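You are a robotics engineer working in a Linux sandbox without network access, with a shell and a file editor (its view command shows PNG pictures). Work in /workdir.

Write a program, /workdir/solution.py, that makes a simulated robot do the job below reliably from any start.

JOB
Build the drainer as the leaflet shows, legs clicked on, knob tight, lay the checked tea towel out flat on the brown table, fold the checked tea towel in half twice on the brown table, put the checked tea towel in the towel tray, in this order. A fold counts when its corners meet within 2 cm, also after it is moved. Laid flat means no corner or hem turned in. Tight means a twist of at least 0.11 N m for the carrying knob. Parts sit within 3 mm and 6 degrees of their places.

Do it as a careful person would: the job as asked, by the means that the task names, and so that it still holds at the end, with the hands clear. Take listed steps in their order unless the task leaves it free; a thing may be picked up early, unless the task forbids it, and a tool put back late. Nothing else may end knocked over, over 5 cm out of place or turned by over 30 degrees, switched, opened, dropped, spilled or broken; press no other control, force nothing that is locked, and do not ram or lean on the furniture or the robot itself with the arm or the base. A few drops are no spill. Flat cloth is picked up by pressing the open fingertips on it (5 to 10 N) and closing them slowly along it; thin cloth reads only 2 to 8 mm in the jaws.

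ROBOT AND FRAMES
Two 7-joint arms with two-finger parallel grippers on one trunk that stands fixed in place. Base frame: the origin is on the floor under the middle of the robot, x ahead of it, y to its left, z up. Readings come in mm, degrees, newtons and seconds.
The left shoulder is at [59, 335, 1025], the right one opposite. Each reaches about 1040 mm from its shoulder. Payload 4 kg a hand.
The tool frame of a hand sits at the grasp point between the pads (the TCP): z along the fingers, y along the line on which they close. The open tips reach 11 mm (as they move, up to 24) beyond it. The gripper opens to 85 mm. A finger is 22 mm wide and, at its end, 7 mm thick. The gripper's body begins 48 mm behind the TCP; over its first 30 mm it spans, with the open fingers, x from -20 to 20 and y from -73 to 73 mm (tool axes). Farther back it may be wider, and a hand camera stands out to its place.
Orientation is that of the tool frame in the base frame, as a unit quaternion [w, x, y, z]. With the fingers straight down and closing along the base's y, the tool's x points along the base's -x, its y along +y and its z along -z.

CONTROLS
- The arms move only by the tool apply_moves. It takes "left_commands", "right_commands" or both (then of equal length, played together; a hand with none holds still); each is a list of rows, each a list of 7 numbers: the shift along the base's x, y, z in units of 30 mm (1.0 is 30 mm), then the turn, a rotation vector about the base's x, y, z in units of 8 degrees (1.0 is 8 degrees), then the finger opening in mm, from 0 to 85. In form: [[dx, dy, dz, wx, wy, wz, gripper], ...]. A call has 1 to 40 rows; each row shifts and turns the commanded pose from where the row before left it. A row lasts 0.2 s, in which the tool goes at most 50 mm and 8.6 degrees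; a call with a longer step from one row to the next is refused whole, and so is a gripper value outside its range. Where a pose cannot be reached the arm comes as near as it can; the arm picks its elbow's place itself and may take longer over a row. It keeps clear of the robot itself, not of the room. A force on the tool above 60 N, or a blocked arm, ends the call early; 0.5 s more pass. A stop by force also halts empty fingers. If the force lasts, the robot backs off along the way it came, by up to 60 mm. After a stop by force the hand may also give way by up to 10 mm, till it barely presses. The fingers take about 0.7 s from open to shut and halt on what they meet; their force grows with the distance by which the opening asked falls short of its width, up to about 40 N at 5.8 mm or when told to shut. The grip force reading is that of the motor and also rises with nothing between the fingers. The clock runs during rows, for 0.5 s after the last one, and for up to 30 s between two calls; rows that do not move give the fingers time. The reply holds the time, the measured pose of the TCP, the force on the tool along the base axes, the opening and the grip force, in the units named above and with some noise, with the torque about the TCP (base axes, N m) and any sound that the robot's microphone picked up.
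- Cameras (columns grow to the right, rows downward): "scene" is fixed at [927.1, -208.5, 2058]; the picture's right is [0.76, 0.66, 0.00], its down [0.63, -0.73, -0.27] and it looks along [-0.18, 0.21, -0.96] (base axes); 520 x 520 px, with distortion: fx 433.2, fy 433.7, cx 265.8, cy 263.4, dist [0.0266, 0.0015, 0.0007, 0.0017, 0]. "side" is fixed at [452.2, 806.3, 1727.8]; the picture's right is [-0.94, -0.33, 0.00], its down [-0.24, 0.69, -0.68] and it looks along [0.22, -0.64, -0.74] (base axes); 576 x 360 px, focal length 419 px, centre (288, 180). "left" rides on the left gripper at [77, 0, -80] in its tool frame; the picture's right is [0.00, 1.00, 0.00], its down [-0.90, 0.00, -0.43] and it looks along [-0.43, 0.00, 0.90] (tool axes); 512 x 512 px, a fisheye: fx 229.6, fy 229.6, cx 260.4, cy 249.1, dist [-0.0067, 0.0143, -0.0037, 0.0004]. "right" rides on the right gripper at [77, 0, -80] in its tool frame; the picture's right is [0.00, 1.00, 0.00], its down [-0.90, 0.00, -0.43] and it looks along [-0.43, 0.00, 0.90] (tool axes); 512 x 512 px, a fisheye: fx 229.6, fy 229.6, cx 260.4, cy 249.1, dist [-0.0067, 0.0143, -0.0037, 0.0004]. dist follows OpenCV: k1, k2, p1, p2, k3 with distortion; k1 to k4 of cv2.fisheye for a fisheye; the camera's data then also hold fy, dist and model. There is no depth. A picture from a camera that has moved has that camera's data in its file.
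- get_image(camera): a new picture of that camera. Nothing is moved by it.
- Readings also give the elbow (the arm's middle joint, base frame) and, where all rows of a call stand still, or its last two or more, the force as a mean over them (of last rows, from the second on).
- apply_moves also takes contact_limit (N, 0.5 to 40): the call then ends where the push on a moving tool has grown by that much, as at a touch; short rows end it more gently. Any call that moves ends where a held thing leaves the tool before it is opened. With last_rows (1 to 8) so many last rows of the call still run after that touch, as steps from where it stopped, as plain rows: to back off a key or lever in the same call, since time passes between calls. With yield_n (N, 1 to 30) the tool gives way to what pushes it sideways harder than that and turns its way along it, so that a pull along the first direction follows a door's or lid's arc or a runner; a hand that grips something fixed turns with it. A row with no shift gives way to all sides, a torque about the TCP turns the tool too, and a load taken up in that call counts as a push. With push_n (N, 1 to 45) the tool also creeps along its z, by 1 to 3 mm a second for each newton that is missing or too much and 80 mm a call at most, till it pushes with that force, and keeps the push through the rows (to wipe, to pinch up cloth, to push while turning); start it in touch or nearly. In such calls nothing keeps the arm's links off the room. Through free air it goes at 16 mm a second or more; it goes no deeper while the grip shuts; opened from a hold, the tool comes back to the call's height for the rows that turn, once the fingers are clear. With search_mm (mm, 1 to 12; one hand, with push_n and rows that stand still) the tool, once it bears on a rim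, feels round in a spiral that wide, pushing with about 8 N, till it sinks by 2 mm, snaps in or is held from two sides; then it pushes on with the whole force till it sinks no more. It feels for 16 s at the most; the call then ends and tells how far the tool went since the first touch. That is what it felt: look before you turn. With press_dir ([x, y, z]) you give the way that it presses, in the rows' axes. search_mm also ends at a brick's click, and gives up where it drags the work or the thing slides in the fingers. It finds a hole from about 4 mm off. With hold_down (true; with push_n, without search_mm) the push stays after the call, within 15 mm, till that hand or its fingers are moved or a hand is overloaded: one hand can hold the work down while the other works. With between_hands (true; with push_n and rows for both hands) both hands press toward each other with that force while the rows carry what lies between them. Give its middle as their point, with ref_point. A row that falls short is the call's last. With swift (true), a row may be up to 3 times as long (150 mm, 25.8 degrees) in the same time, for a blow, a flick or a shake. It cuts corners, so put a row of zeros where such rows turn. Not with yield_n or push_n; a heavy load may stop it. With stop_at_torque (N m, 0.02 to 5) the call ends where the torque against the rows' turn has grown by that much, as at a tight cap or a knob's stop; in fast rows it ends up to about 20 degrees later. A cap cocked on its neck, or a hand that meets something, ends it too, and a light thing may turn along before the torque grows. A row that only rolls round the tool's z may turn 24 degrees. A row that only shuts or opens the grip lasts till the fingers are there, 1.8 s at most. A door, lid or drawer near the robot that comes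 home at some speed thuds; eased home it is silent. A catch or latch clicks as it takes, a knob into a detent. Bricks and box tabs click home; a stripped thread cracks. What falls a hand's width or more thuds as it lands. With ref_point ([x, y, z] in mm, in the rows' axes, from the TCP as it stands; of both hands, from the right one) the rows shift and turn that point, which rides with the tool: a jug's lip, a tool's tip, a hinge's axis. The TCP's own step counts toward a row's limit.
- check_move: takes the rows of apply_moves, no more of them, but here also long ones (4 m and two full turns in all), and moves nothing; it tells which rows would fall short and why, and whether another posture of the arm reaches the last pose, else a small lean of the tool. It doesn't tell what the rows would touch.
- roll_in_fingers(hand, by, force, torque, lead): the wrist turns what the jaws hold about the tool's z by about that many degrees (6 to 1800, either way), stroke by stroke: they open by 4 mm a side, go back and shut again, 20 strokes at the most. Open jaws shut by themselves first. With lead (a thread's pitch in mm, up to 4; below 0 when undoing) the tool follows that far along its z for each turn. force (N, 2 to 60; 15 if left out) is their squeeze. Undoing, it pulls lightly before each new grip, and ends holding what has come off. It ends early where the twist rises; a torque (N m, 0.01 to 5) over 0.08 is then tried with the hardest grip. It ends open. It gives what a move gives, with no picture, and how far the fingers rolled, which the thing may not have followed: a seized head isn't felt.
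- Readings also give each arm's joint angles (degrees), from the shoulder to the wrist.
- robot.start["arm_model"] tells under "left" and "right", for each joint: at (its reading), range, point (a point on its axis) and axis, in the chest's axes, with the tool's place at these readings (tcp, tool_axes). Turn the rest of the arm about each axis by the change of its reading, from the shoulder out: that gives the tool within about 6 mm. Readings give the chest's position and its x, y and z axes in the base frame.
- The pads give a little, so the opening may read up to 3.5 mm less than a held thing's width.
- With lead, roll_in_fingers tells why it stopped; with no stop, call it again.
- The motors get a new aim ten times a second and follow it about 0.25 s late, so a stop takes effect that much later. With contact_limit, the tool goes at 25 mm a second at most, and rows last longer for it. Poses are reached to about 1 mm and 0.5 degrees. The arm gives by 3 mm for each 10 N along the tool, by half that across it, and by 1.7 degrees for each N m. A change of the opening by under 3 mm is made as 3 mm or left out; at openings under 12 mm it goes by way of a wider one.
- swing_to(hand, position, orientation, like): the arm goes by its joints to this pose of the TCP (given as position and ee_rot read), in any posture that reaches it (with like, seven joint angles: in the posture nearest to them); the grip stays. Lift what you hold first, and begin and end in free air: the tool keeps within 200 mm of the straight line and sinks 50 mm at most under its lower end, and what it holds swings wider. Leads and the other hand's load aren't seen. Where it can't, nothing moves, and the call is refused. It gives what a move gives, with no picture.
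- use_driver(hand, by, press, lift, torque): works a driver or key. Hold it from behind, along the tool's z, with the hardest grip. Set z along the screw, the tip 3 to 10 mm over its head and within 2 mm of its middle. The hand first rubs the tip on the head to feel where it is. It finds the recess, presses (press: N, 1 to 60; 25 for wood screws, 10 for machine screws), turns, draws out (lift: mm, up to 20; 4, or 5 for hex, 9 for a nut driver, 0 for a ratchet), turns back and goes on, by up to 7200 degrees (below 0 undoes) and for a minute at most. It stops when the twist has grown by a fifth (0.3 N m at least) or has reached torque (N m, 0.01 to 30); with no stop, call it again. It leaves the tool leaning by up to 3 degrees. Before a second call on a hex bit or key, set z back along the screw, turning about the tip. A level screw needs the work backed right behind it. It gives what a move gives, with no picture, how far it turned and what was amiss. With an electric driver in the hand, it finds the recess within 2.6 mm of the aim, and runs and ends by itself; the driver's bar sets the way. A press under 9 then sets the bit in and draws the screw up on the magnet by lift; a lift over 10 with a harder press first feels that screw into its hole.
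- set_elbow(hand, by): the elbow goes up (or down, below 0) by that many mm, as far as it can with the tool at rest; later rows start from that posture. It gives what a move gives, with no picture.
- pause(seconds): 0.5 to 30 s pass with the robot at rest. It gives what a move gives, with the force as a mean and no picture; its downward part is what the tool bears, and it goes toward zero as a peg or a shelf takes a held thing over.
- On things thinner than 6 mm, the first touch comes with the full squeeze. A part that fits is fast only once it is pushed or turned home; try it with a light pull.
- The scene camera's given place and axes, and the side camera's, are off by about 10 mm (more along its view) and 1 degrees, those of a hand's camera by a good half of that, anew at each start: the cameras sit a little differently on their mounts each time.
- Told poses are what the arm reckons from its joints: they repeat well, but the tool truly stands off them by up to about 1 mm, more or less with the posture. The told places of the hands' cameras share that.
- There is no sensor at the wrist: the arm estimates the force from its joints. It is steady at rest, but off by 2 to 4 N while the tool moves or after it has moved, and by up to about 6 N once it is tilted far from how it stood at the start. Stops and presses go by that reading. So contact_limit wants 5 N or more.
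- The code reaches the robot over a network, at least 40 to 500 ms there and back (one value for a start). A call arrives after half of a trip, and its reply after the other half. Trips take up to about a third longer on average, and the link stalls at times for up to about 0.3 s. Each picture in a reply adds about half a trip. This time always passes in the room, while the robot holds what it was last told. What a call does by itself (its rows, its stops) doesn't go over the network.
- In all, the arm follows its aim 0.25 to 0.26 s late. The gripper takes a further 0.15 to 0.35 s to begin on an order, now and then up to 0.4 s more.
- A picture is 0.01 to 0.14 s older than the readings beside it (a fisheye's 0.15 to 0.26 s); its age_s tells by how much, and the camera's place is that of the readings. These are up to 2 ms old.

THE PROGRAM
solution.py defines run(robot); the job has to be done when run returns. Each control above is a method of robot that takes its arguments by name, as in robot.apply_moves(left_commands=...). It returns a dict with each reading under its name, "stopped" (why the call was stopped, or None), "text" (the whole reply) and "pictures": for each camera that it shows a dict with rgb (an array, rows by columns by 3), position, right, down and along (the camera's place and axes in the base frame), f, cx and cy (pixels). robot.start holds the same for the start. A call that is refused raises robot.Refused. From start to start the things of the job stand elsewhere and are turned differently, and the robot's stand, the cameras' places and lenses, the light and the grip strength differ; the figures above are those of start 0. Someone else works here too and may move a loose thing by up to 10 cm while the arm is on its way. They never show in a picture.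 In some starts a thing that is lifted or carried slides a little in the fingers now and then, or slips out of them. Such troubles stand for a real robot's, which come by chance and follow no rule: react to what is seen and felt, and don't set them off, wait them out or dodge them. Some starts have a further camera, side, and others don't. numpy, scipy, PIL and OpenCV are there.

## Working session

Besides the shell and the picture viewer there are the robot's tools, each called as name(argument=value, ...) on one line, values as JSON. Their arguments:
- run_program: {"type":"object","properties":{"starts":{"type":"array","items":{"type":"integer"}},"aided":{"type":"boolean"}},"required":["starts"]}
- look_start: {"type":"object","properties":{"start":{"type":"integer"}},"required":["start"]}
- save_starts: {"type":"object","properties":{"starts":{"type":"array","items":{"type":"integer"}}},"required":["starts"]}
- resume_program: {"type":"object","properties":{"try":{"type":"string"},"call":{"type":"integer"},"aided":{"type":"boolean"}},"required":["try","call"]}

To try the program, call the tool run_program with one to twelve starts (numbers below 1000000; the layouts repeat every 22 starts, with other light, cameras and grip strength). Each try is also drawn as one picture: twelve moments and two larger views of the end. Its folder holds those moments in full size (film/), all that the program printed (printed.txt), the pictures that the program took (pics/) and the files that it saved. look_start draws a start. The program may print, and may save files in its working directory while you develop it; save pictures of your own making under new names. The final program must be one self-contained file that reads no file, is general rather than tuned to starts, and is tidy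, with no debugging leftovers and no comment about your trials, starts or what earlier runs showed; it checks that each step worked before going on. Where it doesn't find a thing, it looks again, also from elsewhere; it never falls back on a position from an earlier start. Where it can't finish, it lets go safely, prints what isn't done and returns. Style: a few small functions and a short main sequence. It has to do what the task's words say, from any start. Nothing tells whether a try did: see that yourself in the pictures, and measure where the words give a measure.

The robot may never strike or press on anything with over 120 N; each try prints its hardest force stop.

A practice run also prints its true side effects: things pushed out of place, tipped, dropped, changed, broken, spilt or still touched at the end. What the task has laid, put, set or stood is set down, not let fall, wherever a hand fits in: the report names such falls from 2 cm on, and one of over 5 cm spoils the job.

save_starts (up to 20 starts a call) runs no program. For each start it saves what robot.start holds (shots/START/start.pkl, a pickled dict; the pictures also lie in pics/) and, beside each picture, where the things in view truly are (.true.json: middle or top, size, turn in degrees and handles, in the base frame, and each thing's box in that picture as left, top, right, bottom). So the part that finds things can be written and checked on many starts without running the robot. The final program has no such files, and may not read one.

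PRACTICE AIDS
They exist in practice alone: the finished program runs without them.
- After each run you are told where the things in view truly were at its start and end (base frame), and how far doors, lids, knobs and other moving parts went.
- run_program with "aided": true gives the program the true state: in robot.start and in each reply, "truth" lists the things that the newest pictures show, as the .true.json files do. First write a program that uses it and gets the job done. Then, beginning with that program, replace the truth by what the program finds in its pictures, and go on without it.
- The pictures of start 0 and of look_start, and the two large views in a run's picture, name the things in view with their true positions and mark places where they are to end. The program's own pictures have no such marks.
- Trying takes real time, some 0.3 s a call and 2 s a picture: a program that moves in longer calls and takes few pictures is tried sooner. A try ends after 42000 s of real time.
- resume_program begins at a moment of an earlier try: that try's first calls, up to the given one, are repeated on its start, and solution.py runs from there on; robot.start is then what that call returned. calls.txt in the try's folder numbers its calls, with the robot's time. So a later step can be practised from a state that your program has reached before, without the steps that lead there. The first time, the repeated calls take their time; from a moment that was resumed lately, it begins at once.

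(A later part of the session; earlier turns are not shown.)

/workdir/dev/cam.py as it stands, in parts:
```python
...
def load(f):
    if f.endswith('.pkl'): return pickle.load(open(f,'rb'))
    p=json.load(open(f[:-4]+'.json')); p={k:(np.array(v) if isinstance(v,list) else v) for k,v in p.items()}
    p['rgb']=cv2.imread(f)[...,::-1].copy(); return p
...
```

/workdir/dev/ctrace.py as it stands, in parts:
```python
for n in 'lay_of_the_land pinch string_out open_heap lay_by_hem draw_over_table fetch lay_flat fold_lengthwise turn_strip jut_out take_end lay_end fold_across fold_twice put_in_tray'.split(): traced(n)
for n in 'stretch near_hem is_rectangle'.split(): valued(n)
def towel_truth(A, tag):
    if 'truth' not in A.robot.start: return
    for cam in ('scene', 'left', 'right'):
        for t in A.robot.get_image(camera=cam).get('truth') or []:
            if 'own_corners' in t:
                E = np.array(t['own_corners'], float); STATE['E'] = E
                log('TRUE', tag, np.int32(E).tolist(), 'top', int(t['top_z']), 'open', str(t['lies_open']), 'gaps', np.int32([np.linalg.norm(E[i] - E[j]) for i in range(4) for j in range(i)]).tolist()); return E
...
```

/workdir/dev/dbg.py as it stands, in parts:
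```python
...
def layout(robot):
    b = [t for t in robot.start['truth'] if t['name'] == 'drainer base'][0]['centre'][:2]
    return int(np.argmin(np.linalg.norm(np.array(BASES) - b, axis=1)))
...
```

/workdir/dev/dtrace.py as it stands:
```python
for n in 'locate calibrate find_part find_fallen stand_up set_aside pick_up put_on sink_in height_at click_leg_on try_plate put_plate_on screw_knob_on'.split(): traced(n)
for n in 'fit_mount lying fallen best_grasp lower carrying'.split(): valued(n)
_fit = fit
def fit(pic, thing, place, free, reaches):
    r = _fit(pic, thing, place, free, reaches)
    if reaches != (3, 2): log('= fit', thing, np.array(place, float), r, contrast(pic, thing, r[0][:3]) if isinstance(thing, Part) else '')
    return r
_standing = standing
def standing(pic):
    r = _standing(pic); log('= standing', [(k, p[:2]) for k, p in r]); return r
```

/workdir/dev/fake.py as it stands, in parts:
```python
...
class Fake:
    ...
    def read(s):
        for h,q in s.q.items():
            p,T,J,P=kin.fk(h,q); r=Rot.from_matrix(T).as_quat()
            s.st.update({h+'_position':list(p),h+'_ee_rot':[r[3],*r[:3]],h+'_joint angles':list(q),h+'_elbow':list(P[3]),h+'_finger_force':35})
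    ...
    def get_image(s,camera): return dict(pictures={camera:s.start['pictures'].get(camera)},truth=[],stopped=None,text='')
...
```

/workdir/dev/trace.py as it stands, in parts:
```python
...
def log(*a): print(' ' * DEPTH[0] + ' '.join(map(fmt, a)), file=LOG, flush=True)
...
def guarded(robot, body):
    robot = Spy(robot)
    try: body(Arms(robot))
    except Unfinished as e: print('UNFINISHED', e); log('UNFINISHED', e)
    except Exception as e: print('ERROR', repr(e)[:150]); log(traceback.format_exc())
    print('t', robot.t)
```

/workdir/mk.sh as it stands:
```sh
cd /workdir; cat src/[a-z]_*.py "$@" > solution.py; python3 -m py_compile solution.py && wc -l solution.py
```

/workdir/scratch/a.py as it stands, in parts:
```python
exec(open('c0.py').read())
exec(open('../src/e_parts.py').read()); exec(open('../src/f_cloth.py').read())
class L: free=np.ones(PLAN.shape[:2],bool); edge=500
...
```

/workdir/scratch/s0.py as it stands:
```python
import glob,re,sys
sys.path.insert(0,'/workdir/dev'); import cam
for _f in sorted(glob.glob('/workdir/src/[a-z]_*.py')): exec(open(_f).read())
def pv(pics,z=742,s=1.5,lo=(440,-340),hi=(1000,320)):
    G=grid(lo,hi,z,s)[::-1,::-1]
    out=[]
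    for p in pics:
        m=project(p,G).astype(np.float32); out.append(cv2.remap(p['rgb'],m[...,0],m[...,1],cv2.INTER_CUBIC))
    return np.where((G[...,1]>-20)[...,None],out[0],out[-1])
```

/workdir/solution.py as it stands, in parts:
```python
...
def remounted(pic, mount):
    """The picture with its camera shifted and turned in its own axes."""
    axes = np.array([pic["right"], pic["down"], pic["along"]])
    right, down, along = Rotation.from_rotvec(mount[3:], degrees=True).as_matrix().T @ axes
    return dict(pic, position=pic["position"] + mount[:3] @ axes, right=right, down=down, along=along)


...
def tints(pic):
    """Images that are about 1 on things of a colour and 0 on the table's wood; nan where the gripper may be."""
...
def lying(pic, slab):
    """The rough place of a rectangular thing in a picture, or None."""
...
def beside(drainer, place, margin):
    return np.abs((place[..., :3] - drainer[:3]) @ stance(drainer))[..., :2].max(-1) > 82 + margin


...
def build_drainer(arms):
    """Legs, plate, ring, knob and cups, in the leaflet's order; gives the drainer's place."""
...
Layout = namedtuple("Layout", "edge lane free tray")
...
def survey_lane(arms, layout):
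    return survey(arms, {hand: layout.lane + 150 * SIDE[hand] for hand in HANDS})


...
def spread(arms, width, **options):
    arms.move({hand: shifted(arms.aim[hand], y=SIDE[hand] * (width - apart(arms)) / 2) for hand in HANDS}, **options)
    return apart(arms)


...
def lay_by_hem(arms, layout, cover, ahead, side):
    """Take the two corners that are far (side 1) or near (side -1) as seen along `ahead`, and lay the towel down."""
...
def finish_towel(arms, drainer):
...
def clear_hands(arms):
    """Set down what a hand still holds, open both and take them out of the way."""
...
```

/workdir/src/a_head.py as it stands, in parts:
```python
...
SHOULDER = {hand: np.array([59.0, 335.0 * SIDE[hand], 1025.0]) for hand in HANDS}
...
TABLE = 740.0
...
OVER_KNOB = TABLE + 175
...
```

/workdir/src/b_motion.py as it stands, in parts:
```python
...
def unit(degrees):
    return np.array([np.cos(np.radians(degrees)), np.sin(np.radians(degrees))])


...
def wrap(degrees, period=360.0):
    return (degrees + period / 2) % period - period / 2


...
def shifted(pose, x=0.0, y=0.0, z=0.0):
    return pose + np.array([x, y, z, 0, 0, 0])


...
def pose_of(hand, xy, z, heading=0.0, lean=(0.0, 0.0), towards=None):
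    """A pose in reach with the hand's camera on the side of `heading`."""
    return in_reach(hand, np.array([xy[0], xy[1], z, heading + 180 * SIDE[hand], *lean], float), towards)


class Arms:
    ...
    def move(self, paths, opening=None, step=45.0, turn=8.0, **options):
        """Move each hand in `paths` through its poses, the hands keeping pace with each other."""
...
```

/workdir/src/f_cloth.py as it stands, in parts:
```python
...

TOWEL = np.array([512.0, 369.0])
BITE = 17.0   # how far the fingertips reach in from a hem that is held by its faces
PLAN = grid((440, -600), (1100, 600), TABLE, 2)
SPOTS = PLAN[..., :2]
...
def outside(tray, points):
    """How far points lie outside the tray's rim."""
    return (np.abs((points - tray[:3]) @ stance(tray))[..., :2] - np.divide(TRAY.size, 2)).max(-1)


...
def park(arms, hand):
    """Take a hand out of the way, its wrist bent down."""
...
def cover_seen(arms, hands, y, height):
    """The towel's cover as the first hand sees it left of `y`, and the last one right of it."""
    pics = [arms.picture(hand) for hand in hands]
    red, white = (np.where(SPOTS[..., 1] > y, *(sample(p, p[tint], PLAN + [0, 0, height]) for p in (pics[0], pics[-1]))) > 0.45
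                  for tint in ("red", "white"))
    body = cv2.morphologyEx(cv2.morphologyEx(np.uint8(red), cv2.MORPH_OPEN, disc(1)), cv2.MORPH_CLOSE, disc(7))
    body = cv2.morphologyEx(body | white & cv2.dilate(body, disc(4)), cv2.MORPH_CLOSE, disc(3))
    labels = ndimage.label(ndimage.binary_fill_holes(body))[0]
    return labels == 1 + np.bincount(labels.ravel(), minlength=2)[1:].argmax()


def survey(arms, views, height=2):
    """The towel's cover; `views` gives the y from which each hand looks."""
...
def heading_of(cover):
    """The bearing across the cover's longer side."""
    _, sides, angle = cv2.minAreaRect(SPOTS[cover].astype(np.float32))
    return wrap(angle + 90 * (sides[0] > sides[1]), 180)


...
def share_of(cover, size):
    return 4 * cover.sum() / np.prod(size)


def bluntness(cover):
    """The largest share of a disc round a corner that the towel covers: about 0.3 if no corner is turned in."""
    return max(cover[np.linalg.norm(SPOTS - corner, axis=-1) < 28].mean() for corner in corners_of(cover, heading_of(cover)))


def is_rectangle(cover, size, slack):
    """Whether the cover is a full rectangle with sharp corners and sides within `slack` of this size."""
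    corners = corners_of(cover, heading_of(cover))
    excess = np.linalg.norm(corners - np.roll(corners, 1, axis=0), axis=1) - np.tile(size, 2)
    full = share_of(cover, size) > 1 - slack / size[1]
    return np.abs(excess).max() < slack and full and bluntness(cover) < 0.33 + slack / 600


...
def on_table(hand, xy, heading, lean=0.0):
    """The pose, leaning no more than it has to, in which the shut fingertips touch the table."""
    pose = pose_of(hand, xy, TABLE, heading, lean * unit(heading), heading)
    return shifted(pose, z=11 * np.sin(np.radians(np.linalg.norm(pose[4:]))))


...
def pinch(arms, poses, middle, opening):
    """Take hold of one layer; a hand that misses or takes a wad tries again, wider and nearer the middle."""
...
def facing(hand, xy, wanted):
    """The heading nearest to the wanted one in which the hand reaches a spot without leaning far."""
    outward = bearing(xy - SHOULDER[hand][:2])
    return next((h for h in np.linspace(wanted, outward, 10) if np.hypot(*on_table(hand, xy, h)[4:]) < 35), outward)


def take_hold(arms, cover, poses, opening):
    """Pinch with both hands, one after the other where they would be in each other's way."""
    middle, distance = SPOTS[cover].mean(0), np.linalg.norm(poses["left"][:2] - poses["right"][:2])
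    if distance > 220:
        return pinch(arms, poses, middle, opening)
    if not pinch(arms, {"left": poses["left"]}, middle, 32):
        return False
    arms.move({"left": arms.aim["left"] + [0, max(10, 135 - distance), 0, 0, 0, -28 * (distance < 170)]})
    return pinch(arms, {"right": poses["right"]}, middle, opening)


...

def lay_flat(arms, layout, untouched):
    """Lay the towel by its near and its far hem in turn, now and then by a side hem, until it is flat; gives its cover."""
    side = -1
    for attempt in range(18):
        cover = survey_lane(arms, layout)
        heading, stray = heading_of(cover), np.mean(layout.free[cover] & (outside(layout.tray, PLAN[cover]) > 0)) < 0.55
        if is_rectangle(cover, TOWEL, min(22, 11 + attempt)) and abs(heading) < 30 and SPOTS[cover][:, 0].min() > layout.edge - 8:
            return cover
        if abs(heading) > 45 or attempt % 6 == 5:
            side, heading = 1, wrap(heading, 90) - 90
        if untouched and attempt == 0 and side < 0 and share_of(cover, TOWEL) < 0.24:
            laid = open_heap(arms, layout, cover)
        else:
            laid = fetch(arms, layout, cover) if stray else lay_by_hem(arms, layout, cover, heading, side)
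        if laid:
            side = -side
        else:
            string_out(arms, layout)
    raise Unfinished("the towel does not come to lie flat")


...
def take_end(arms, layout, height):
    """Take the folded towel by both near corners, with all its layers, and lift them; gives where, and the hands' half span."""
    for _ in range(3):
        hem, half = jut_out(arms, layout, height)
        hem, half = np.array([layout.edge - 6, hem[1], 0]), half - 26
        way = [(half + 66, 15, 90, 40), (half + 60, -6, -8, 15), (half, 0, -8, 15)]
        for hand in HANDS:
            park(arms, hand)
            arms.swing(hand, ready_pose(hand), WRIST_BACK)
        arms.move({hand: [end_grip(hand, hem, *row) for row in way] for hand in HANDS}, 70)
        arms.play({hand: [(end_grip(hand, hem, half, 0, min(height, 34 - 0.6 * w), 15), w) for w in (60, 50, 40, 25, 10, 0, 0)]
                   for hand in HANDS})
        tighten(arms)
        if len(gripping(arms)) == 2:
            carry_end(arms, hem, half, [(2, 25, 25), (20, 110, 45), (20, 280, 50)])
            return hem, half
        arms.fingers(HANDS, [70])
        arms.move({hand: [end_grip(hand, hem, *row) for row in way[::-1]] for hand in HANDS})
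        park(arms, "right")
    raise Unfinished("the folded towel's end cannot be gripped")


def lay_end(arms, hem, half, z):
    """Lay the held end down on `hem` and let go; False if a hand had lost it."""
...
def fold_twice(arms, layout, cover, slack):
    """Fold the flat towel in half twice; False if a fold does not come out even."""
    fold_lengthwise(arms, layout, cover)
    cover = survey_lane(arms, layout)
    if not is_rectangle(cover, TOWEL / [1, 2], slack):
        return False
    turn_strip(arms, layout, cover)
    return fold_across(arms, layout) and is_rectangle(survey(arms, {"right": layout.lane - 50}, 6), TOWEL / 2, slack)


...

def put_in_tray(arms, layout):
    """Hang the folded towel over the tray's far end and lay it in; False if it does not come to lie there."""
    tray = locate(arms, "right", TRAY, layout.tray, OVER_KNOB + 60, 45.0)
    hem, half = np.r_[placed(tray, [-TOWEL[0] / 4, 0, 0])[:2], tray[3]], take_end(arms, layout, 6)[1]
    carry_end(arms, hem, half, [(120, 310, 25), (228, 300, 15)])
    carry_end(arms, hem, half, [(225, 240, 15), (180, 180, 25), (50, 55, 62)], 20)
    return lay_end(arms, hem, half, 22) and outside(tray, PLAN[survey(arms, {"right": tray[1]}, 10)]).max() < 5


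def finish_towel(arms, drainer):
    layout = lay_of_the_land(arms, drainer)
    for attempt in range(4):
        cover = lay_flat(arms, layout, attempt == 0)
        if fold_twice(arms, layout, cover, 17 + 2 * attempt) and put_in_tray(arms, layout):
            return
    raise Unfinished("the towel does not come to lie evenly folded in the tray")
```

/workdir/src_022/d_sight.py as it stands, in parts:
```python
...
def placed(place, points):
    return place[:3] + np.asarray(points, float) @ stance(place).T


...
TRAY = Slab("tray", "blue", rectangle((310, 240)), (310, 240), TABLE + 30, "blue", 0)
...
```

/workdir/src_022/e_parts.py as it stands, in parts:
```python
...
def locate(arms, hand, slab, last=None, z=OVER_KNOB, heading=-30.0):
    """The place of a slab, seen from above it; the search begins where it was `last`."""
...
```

```bash
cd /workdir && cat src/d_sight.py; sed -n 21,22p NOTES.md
```

```text
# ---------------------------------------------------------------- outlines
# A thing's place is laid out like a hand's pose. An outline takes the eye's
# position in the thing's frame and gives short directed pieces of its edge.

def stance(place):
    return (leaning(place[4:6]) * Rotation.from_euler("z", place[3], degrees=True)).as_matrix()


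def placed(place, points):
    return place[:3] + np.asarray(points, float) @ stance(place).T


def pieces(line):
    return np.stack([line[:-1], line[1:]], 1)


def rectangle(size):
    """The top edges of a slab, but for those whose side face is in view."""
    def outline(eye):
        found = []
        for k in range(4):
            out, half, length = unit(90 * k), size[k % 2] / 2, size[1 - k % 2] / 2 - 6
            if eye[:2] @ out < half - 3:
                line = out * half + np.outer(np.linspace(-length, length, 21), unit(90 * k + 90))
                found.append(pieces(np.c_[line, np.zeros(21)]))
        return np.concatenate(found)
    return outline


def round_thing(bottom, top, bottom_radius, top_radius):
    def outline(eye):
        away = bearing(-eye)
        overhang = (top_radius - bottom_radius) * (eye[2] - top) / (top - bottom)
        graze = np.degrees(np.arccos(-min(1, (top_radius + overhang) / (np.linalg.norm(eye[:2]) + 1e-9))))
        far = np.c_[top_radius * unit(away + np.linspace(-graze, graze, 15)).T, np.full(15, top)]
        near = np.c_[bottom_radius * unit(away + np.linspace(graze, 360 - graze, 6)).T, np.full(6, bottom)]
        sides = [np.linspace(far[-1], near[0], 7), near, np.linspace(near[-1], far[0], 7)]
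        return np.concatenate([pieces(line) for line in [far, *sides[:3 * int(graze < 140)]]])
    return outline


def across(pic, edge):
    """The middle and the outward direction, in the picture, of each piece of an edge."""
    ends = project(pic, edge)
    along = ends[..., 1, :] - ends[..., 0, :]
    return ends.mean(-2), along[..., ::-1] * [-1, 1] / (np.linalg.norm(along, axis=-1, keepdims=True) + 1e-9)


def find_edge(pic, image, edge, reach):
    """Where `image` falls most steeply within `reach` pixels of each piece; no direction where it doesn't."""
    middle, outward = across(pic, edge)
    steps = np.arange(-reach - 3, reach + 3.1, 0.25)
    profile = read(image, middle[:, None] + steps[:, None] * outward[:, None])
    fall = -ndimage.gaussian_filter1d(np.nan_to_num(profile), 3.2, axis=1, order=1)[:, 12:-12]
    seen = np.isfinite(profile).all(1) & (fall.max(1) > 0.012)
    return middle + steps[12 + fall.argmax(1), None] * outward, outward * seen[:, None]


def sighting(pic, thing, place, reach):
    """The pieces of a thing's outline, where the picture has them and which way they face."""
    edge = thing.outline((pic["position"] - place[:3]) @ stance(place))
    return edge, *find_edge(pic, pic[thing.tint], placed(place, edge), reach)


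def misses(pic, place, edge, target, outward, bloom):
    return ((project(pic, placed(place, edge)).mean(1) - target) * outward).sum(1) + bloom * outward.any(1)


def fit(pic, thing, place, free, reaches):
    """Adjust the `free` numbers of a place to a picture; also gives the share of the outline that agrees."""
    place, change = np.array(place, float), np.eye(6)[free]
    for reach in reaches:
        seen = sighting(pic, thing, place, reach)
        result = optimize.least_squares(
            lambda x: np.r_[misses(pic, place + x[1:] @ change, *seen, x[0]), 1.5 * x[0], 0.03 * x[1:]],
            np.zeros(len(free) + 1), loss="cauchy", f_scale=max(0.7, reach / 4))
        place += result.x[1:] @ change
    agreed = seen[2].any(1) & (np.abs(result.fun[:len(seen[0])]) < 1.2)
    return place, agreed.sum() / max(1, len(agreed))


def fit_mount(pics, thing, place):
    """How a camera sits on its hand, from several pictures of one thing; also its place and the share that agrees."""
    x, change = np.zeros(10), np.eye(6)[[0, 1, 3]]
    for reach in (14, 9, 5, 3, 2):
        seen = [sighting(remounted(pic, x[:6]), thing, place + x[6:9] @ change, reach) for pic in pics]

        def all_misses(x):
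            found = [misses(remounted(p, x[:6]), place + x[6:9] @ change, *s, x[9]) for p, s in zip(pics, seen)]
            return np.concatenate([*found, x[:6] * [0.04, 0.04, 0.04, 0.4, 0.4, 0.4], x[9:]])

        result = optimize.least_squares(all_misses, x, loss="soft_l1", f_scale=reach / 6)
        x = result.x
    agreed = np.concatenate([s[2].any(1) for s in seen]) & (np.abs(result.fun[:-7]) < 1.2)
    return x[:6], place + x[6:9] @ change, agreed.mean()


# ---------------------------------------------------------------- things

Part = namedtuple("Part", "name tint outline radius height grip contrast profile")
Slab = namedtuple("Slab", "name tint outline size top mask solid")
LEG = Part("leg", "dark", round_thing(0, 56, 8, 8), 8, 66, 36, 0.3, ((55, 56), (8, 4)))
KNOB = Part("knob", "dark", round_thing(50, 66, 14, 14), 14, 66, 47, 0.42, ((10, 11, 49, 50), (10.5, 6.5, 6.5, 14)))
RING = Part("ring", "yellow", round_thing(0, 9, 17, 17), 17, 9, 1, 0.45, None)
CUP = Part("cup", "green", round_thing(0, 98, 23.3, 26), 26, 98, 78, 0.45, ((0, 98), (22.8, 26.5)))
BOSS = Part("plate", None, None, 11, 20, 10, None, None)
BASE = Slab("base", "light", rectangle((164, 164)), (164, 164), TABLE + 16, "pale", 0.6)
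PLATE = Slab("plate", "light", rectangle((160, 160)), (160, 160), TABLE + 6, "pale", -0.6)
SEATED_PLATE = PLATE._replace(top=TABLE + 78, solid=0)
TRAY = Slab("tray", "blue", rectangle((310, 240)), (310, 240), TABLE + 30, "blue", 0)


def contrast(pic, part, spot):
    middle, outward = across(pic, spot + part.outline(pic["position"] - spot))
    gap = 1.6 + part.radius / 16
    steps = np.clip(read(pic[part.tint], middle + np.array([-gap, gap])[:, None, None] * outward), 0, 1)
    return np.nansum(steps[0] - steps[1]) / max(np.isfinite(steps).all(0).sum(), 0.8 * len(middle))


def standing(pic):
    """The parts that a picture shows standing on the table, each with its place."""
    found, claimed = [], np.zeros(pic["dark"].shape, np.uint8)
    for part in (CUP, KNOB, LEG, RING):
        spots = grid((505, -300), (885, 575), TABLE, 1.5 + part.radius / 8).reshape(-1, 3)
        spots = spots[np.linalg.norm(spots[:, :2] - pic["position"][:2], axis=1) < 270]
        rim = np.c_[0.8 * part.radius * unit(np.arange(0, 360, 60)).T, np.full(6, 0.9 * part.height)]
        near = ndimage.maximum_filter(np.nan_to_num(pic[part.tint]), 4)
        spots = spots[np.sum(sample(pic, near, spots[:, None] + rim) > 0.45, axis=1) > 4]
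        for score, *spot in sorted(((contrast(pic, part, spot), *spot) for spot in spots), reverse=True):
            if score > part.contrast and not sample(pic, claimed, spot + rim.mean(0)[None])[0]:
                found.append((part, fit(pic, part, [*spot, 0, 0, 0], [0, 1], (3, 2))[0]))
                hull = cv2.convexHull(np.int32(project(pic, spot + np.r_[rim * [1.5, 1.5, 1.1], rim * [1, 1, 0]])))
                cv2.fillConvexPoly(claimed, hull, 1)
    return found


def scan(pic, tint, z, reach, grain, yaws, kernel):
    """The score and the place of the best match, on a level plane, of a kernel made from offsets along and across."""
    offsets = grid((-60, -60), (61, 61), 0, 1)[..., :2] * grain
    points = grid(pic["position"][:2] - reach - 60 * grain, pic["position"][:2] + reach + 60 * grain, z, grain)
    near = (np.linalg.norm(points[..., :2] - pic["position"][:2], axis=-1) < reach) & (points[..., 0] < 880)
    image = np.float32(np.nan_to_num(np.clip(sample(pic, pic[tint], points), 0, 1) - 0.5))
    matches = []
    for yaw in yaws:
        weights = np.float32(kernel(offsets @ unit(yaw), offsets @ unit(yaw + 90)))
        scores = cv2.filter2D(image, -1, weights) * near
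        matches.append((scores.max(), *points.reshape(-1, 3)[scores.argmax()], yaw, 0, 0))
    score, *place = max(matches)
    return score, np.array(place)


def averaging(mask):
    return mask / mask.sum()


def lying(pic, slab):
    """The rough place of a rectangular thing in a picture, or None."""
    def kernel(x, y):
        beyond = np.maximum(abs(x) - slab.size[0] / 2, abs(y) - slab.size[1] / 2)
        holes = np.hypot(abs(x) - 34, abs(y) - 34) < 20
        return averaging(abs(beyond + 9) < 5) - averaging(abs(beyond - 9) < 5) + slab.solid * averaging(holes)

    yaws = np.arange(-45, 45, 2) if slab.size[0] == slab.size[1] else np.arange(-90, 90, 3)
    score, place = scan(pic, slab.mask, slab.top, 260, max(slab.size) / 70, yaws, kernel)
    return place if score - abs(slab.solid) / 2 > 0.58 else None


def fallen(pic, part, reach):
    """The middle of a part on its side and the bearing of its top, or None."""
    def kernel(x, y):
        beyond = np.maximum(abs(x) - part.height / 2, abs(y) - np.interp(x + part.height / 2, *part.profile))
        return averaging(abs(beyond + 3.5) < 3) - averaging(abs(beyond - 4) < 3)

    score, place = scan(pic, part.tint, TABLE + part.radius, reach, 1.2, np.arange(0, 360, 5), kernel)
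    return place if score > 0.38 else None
```

```bash
cd /workdir && cp -r src src_024 && python3 - <<'E'
p='src/f_cloth.py'; s=open(p).read()
def rep(a,b):
    global s
    assert s.count(a)==1,(a,s.count(a)); s=s.replace(a,b)
rep('''pics[-1]))) > 0.45
                  for tint in ("red", "white"))''','''pics[-1]))) > least
                  for tint, least in (("red", 0.3), ("white", 0.45)))''')
rep('bluntness(cover) < 0.33 + slack / 600','bluntness(cover) < 0.35 + slack / 600')
rep('''    pose = pose_of(hand, xy, TABLE, heading, lean * unit(heading), heading)
''','''    towards = heading + 180 * (unit(heading) @ (xy - SHOULDER[hand][:2]) < 0)
    pose = pose_of(hand, xy, TABLE, heading, lean * unit(towards), towards)
''')
rep('''    return next((h for h in np.linspace(wanted, outward, 10) if np.hypot(*on_table(hand, xy, h)[4:]) < 35), outward)''',
'''    return next((h for h in np.linspace(wanted, outward, 10) if -20 < on_table(hand, xy, h)[4:] @ unit(h) < 35), outward)''')
rep('''def lay_flat(arms, layout, untouched):
    """Lay the towel by its near and its far hem in turn, now and then by a side hem, until it is flat; gives its cover."""
''','''def lies_crosswise(cover):
    """Whether the towel's longer side clearly runs away from the robot."""
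    deep, wide = (np.ptp(SPOTS[cover] @ unit(wrap(heading_of(cover), 90) + turn)) for turn in (0, 90))
    return deep > min(1.25 * wide, max(wide, TOWEL[1] + 20))


def lay_flat(arms, layout, untouched):
    """Lay the towel by its near and its far hem in turn, or by a side hem to turn it, until it is flat; gives its cover."""
''')
rep('min(22, 11 + attempt)','min(22, 12 + attempt)')
rep('''        if abs(heading) > 45 or attempt % 6 == 5:
            side, heading = 1, wrap(heading, 90) - 90
        if untouched and attempt == 0 and side < 0 and share_of(cover, TOWEL) < 0.24:''','''        side, heading = (-1, heading) if lies_crosswise(cover) else (side, wrap(heading, 90))
        if untouched and attempt == 0 and abs(heading) < 45 and share_of(cover, TOWEL) < 0.24:''')
rep('''    hem, half = np.r_[placed(tray, [-TOWEL[0] / 4, 0, 0])[:2], tray[3]], take_end(arms, layout, 6)[1]''',
'''    hem, half = np.r_[placed(tray, [14 - TOWEL[0] / 4, 0, 0])[:2], tray[3]], take_end(arms, layout, 6)[1]''')
rep('''    return lay_end(arms, hem, half, 22) and outside(tray, PLAN[survey(arms, {"right": tray[1]}, 10)]).max() < 5
''','''    if not lay_end(arms, hem, half, 26):
        return False
    tray = locate(arms, "right", TRAY, tray, OVER_KNOB + 60, 45.0)
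    cover = survey(arms, {"right": tray[1]}, 10)
    return outside(tray, PLAN[cover]).max() < 5 and is_rectangle(cover, PACKET, slack)
''')
rep('def put_in_tray(arms, layout):','def put_in_tray(arms, layout, slack):')
rep('''is_rectangle(survey(arms, {"right": layout.lane - 50}, 6), TOWEL / 2, slack)''','''is_rectangle(survey(arms, {"right": layout.lane - 50}, 6), PACKET, slack)''')
rep('''        if fold_twice(arms, layout, cover, 17 + 2 * attempt) and put_in_tray(arms, layout):''','''        slack = 15 + 2 * attempt
        if fold_twice(arms, layout, cover, slack) and put_in_tray(arms, layout, slack):''')
rep('''TOWEL = np.array([512.0, 369.0])
''','''TOWEL = np.array([512.0, 369.0])
PACKET = np.array([251.0, 184.0])
''')
open(p,'w').write(s)
E
cat dev/fake.py; cat scratch/mc.py
```

```text
"""kinematic stand-in robot (pseudo-inverse IK like the real one) to catch errors before a real run"""
import pickle, json, numpy as np, copy, kin
from scipy.spatial.transform import Rotation as Rot
def segdist(a,b,c,d):
    s=np.linspace(0,1,12)[:,None]; return np.linalg.norm((a+(b-a)*s)[:,None]-(c+(d-c)*s)[None],axis=2).min()
class Fake:
    class Refused(Exception): pass
    def __init__(s,n,q=None,verbose=False):
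        s.start=pickle.load(open(f'/workdir/shots/{n}/start.pkl','rb')); s.start['truth']=json.load(open(f'/workdir/shots/{n}/pics/000_scene.true.json'))['things']
        s.st={k:v for k,v in s.start.items() if k!='pictures'}; s.st['pictures']={}; s.verbose=verbose
        s.q={h:np.array(q[h] if q else s.start[h+'_joint angles'],float) for h in ('left','right')}; s.read(); s.start.update({k:v for k,v in s.st.items() if k!='pictures'}); s.n=0
    def read(s):
        for h,q in s.q.items():
            p,T,J,P=kin.fk(h,q); r=Rot.from_matrix(T).as_quat()
            s.st.update({h+'_position':list(p),h+'_ee_rot':[r[3],*r[:3]],h+'_joint angles':list(q),h+'_elbow':list(P[3]),h+'_finger_force':35})
    def apply_moves(s,**k):
        st=s.st=copy.deepcopy(s.st); m=3 if k.get('swift') else 1; s.n+=1
        hs=[h for h in s.q if k.get(h+'_commands')]; n=len(k[hs[0]+'_commands']); assert n<=40
        goal={h:kin.fk(h,s.q[h])[:2] for h in hs}; note={}
        def worst(key,v): note[key]=max(note.get(key,-1e9),round(float(v)))
        for i in range(n):
            for h in hs:
                r=np.array(k[h+'_commands'][i]); w=r[3:6]*8; p,T=goal[h]
                pure=np.linalg.norm(r[:3])<1e-6 and np.linalg.norm(np.cross(w,T[:,2]))<0.3
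                assert np.linalg.norm(r[:3])*30<=50*m and np.linalg.norm(w)<=max(8.6*m,24*pure) and 0<=r[6]<=85,(h,r)
                q0=s.q[h]
                for _ in range(2):
                    p=p+r[:3]*15; T=Rot.from_rotvec(w/2,degrees=True).as_matrix()@T; s.q[h]=kin.step(h,s.q[h],p,T,n=2)
                goal[h]=p,T; tcp,R,J,P=kin.fk(h,s.q[h]); e=np.linalg.norm(tcp-p); d=np.linalg.norm(P[5]-P[1]); q=s.q[h]
                if e>2: worst(h+' MISS',e)
                if d>722: worst(h+' far',d)
                for j in np.flatnonzero((q<kin.LO+6)|(q>kin.HI-6)): worst(h+' lim%d'%(j+1),abs(q[j]))
                if np.abs(q-q0).max()>25: worst(h+' fast',np.abs(q-q0).max())
                if h=='left' and P[3][1]>600: worst('left ELBOW y',P[3][1])
                for t in np.linspace(0,1,6):
                    x=P[3]+(P[5]-P[3])*t
                    if x[0]>450 and x[2]<830 or h=='left' and x[0]>470 and x[1]>190 and x[2]<960: worst(h+' LOW',-x[2])
                st[h+'_width']=max(r[6],2)
            L,R=(kin.fk(h,s.q[h]) for h in s.q); d=min(segdist(a,b,c,e) for a,b in ((L[3][3],L[3][5]),(L[3][5],L[3][6])) for c,e in ((R[3][3],R[3][5]),(R[3][5],R[3][6])))
            if d<170: worst('ARMS',-d)
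        s.read(); st['time']+=n*.2+.8; st['text']=''; st['stopped']=None
        if note or s.verbose: print('#%d'%s.n,*(f"{h[0]} {np.int32(st[h+'_position']).tolist()} q{np.int32(s.q[h]).tolist()} e{np.int32(st[h+'_elbow']).tolist()}".replace(', ',',') for h in hs),note or '')
        return st
    def pause(s,**k): s.st['time']+=1; return s.st
    def get_image(s,camera): return dict(pictures={camera:s.start['pictures'].get(camera)},truth=[],stopped=None,text='')
    def set_elbow(s,hand,by):
        q=s.q[hand]; p,T,J,P=kin.fk(hand,q); z1=P[3][2]+by
        for _ in range(200):
            P=kin.fk(hand,q); v=np.linalg.svd(P[2])[2][-1]; z=P[3][3][2]
            best=min((kin.step(hand,q+sg*v*2,p,T,n=2) for sg in (1,-1)),key=lambda x:abs(kin.fk(hand,x)[3][3][2]-z1))
            if abs(kin.fk(hand,best)[3][3][2]-z1)>=abs(z-z1)-.02: break
            q=best
        s.q[hand]=q; s.st=copy.deepcopy(s.st); s.read(); s.st['text']=''; s.st['stopped']=None
        if s.verbose: print('elbow',hand,np.int32(q),np.int32(s.st[hand+'_elbow']))
        return s.st
    def swing_to(s,hand,position,orientation,like):
        T=Rot.from_quat(np.roll(orientation,-1)).as_matrix(); p=np.array(position); q=np.array(like,float)
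        for i in range(80):
            F=kin.fk(hand,q); e=np.r_[(p-F[0])/1000,Rot.from_matrix(T@F[1].T).as_rotvec()]; J=F[2]; Ji=J.T@np.linalg.inv(J@J.T+1e-4*np.eye(6))
            d=np.degrees(Ji@e)+(i<70)*.3*(np.eye(7)-np.linalg.pinv(J)@J)@(like-q); q=np.clip(q+d/max(1,np.abs(d).max()/15),kin.LO,kin.HI)
        path=np.array([kin.fk(hand,s.q[hand]+(q-s.q[hand])*t)[0] for t in np.linspace(0,1,21)]); dev=np.linalg.norm(np.cross(path-path[0],(p-path[0])/np.linalg.norm(p-path[0])),axis=1).max()
        s.q[hand]=q; s.st=copy.deepcopy(s.st); s.read(); s.st['text']=''; s.st['stopped']=None; s.st['time']+=3
        if s.verbose or dev>190: print('swing',hand,np.int32(q),np.int32(s.st[hand+'_elbow']),'off line',int(dev),'sink',int(min(path[0,2],p[2])-path[:,2].min()))
        return s.st
import sys; sys.path[:0]=['/workdir','/workdir/dev']
import solution as S, fake, numpy as np
def rect(c,size,h):
    d=S.SPOTS-c; return (np.abs(d@S.unit(h))<size[0]/2)&(np.abs(d@S.unit(h+90))<size[1]/2)
S.towel_truth=lambda *a:None; S.survey=S._survey
for seed in range(int(sys.argv[1]),int(sys.argv[2])):
    r=np.random.default_rng(seed); U=r.uniform; lane=U(-25,3); Y=lane-30+U(-15,15); Y2=Y+U(-15,15); xb=U(505,545); tray=np.array([695+U(-15,15),-420+U(-15,15),770,U(-2,2),0,0])
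    seq=[rect((625,lane),(186,512),U(-3,3)),rect((770,Y),(512,186),U(-5,5)),rect((734,Y),(512,186),0),rect((xb+256,Y2),(512,186),U(-5,5)),rect((xb+129,Y2),(258,186),2),rect((xb+129,Y2),(258,186),2),rect((606,Y2),(258,186),0),rect(tray[:2],(258,186),0)]
    S.cover_seen=lambda *a: seq.pop(0); S.locate=lambda *a:tray
    q=dict(left=np.array((51,28,44,81,-18,68,-7.)),right=np.array((50,27,46,84,-19,67,-2.)))
    F=fake.Fake(0,q,len(sys.argv)>3)
    for h in q: F.set_elbow(h,U(-40,60))
    F.start.update({k:v for k,v in F.st.items() if k!='pictures'})
    print('seed',seed,int(lane),int(Y),int(Y2),int(xb))
    def body(arms):
        layout=S.Layout(495.2,lane,None,tray); c=S.survey_lane(arms,layout); S.turn_strip(arms,layout,c); S.fold_across(arms,layout); S.survey(arms,{'right':lane-50},6); S.put_in_tray(arms,layout)
    S.guarded(F,body)
```

```bash
cd /workdir && cat > dev/exp10.py <<'E'
def all_truth(A, tag):
    if 'truth' in A.robot.start:
        for t in A.robot.get_image(camera='scene')['truth']: log('ALL', tag, t['name'], np.array(t.get('centre', t.get('top', [0]))), t.get('tilt', ''), t.get('yaw', ''))
def run(robot):
    def body(arms):
        STATE['cap'] = 1750
        drainer = build_drainer(arms); print('drainer', arms.robot.t); all_truth(arms, 'built')
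        f = globals()['lay_of_the_land']; keep = []
        globals()['lay_of_the_land'] = lambda *a: keep.append(f(*a)) or keep[0]
        finish_towel(arms, drainer); clear_hands(arms)
        print('done', arms.robot.t); log('DONE'); towel_truth(arms, 'done'); all_truth(arms, 'done')
        STATE['cap'] = 1480
        cover = lay_flat(arms, keep[0], False); print('flat again', arms.robot.t); log('FLAT AGAIN')
        lay_by_hem(arms, keep[0], cover, 89.0, -1)
        lay_flat(arms, keep[0], False); print('flat thrice', arms.robot.t)
    guarded(robot, body)
E
sed -i "s/'stretch near_hem is_rectangle'/'stretch near_hem is_rectangle lies_crosswise'/" dev/ctrace.py
sh mk.sh dev/trace.py dev/dtrace.py dev/ctrace.py dev/exp10.py
cat > scratch/mc2.py <<'E'
import sys; sys.path[:0]=['/workdir','/workdir/dev']
import solution as S, fake, numpy as np
def rect(c,size,h):
    d=S.SPOTS-c; return (np.abs(d@S.unit(h))<size[0]/2)&(np.abs(d@S.unit(h+90))<size[1]/2)
S.towel_truth=lambda *a:None; S.survey=S._survey
drainer=np.array([608.1,363.1,756,9.8,0,0]); tray=np.array([695.4,-420.1,770,0.1,0,0])
free=S.beside(drainer,S.PLAN,68)&(np.abs(S.outside(tray,S.PLAN))>30)
L=S.Layout(495.7,-15.7,free&(S.SPOTS[...,0]>508)&(S.SPOTS[...,0]<895),tray)
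for c,size,h in [((760,-15),(369,512),89),((760,-15),(369,512),-89),((690,-15),(369,400),70),((690,-15),(369,400),-70),((770,-45),(184,512),88),((770,-45),(184,512),-88),((660,-50),(184,252),89),((660,-50),(184,252),-89),((720,0),(200,400),50),((720,0),(200,400),-50),((690,-15),(512,369),89),((690,-15),(369,512),0)]:
    q=dict(left=np.array((51,28,44,81,-18,68,-7.)),right=np.array((50,27,46,84,-19,67,-2.)))
    F=fake.Fake(0,q,len(sys.argv)>1); C=rect(c,size,h); print(c,size,h,'cross',S.lies_crosswise(C))
    def body(arms):
        S.cover_seen=lambda *a:C; S.survey_lane(arms,L)
        g=S.gather
        def gather(a,poses,*r):
            g(a,poses,*r); print('   ',{k[0]:np.int32(v).tolist() for k,v in poses.items()})
        S.gather=gather; S.stretch=lambda a,l:S.spread(a,400)
        S.lay_by_hem(arms,L,C,h,-1); S.gather=g; S.survey_lane(arms,L)
    S.guarded(F,body)
E
cd scratch && python3 mc2.py 2>&1 | grep -v "^t " | cut -c1-230; cat > t5.py <<'E'
exec(open('/workdir/scratch/s0.py').read())
fs=sorted(x for x in glob.glob('/workdir/runs/024_start146/pics/*.png') if '/000_' not in x)
p=cam.load(fs[36]); p=remounted(p,np.array([-1.2,1.2,-9.1,-0.1,-0.1,0.1])); p=dict(p,**tints(p))
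_s=scan
def scan(*a):
    r=_s(*a); print(r); return r
pl=lying(p,TRAY); print(fit(p,TRAY,pl,[0,1,3],(8,4,2)))
E
python3 t5.py
```

```text
1379 solution.py
(760, -15) (369, 512) 89 cross True
    {'l': [532, -184, 742, 269, 0, -11], 'r': [894, -178, 745, -134, 23, 23]}
(760, -15) (369, 512) -89 cross True
    {'l': [894, 148, 746, 133, 23, -24], 'r': [532, 154, 742, -269, 0, 11]}
(690, -15) (369, 400) 70 cross True
    {'l': [510, -134, 742, 250, -4, -11], 'r': [790, -234, 742, -110, 4, 11]}
(690, -15) (369, 400) -70 cross True
    {'l': [790, 204, 742, 110, 4, -12], 'r': [510, 104, 742, -250, -4, 11]}
(770, -45) (184, 512) 88 cross True
    {'l': [542, -118, 742, 268, 0, -11], 'r': [894, -114, 745, -141, 24, 19]}
(770, -45) (184, 512) -88 cross True
    {'l': [892, 24, 746, 145, 27, -19], 'r': [542, 28, 742, -268, 0, 11]}
(660, -50) (184, 252) 89 cross True
#2 l [564,-122,789] q[55,64,45,60,-55,68,-98] e[280,18,1202] {'ARMS': -116}
#3 l [564,-122,767] q[55,66,44,61,-56,66,-97] e[284,15,1191] {'ARMS': -130}
#4 l [564,-122,767] q[55,66,44,61,-56,66,-97] e[284,15,1191] {'ARMS': -139}
#5 l [564,-122,787] q[55,64,45,60,-56,67,-98] e[281,18,1201] {'ARMS': -129}
    {'l': [564, -128, 742, 269, 0, -11]}
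#6 l [563,-112,787] q[55,63,45,62,-56,67,-97] e[281,21,1206] {'ARMS': -137}
#7 r [753,-137,789] q[13,70,14,32,-26,76,85] e[448,-240,1160] {'ARMS': -121}
    {'r': [754, -132, 742, -91, 0, 11]}
#12 l [741,76,1169] q[43,40,49,41,-24,71,-11] e[268,143,1339] r [741,-108,1169] q[41,37,45,46,-20,68,-9] e[262,-163,1353] {'ARMS': -162}
(660, -50) (184, 252) -89 cross True
    {'l': [754, 32, 744, 91, 0, -26]}
    {'r': [564, 28, 742, -269, 0, 11]}
(720, 0) (200, 400) 50 cross True
    {'l': [534, 40, 742, 230, 7, 9], 'r': [792, -176, 742, -130, 7, 9]}
(720, 0) (200, 400) -50 cross True
    {'l': [792, 176, 742, 130, 7, -9], 'r': [534, -40, 742, -230, 7, -9]}
(690, -15) (512, 369) 89 cross False
#2 l [532,-250,789] q[58,73,45,35,-54,75,-120] e[277,-10,1142] r [836,-261,790] q[-1,73,14,30,-42,68,78] e[464,-347,1140] {'ARMS': -169}
    {'l': [532, -256, 742, 269, 0, -11], 'r': [842, -252, 745, -118, 13, 24]}
#6 l [531,-250,847] q[57,69,46,30,-53,81,-123] e[280,0,1165] r [836,-261,848] q[-1,70,14,27,-41,74,75] e[456,-348,1163] {'ARMS': -168}
(690, -15) (369, 512) 0 cross False
    {'l': [516, 194, 742, 180, 12, 0], 'r': [516, -240, 742, -180, 12, 0]}Traceback (most recent call last):
  File "/workdir/scratch/t5.py", line 7, in <module>
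    pl=lying(p,TRAY); print(fit(p,TRAY,pl,[0,1,3],(8,4,2)))
  File "<string>", line 166, in lying
  File "/workdir/scratch/t5.py", line 6, in scan
    r=_s(*a); print(r); return r
  File "<string>", line 144, in scan
  File "<string>", line 26, in sample
  File "<string>", line 10, in project
KeyError: 'dist'
```

```bash
cd /workdir && python3 - <<'E'
p='src/f_cloth.py'; s=open(p).read()
def rep(a,b):
    global s
    assert s.count(a)==1,(a,s.count(a)); s=s.replace(a,b)
rep('''    if not pinch(arms, {"left": poses["left"]}, middle, 32):
        return False
    arms.move({"left": arms.aim["left"] + [0, max(10, 135 - distance), 0, 0, 0, -28 * (distance < 170)]})
''','''    park(arms, "right")
    if not pinch(arms, {"left": poses["left"]}, middle, 32):
        return False
    arms.move({"left": np.r_[shifted(arms.aim["left"], y=max(10, 135 - distance))[:5], -35]})
''')
open(p,'w').write(s)
E
sh mk.sh dev/trace.py dev/dtrace.py dev/ctrace.py dev/exp10.py; cd scratch; sed -i 's/((660,-50),(184,252),-89),/((660,-50),(184,252),-89),((660,-50),(130,200),80),((660,-50),(130,200),-80),((660,-150),(130,200),10),((660,100),(130,200),-10),((800,0),(130,200),60),/' mc2.py; python3 mc2.py 2>&1 | grep -v "^t " | sed -n 19,52p | cut -c1-200; sed -i "s/fs\[36\]/[f for f in fs if 'right' in f][-1]/" t5.py; python3 t5.py
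```

```text
1380 solution.py
(660, -50) (130, 200) 80 cross True
    {'l': [584, -90, 742, 260, -2, -11]}
    {'r': [718, -114, 742, -100, 2, 11]}
(660, -50) (130, 200) -80 cross True
    {'l': [718, 14, 742, 100, 2, -11]}
    {'r': [584, -10, 742, -260, -2, 11]}
(660, -150) (130, 200) 10 cross False
    {'l': [596, -92, 742, 190, 11, 2]}
    {'r': [620, -226, 742, -170, 11, 2]}
(660, 100) (130, 200) -10 cross False
    {'l': [620, 176, 742, 170, 11, -2]}
    {'r': [596, 42, 742, -190, 11, -2]}
(800, 0) (130, 200) 60 cross True
    {'l': [716, -6, 743, 220, 13, 11]}
    {'r': [834, -80, 745, -120, 14, 24]}
(720, 0) (200, 400) 50 cross True
    {'l': [534, 40, 742, 230, 7, 9], 'r': [792, -176, 742, -130, 7, 9]}
(720, 0) (200, 400) -50 cross True
    {'l': [792, 176, 742, 130, 7, -9], 'r': [534, -40, 742, -230, 7, -9]}
(690, -15) (512, 369) 89 cross False
#2 l [532,-250,789] q[58,73,45,35,-54,75,-120] e[277,-10,1142] r [836,-261,790] q[-1,73,14,30,-42,68,78] e[464,-347,1140] {'ARMS': -169}
    {'l': [532, -256, 742, 269, 0, -11], 'r': [842, -252, 745, -118, 13, 24]}
#6 l [531,-250,847] q[57,69,46,30,-53,81,-123] e[280,0,1165] r [836,-261,848] q[-1,70,14,27,-41,74,75] e[456,-348,1163] {'ARMS': -168}
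(690, -15) (369, 512) 0 cross False
    {'l': [516, 194, 742, 180, 12, 0], 'r': [516, -240, 742, -180, 12, 0]}
(np.float32(0.8827088), array([ 686.71853714, -417.71938571,  770.        ,    0.        ,
          0.        ,    0.        ]))
(array([ 6.85001091e+02, -4.17893088e+02,  7.70000000e+02,  7.69384923e-01,
        0.00000000e+00,  0.00000000e+00]), np.float64(1.0))
```

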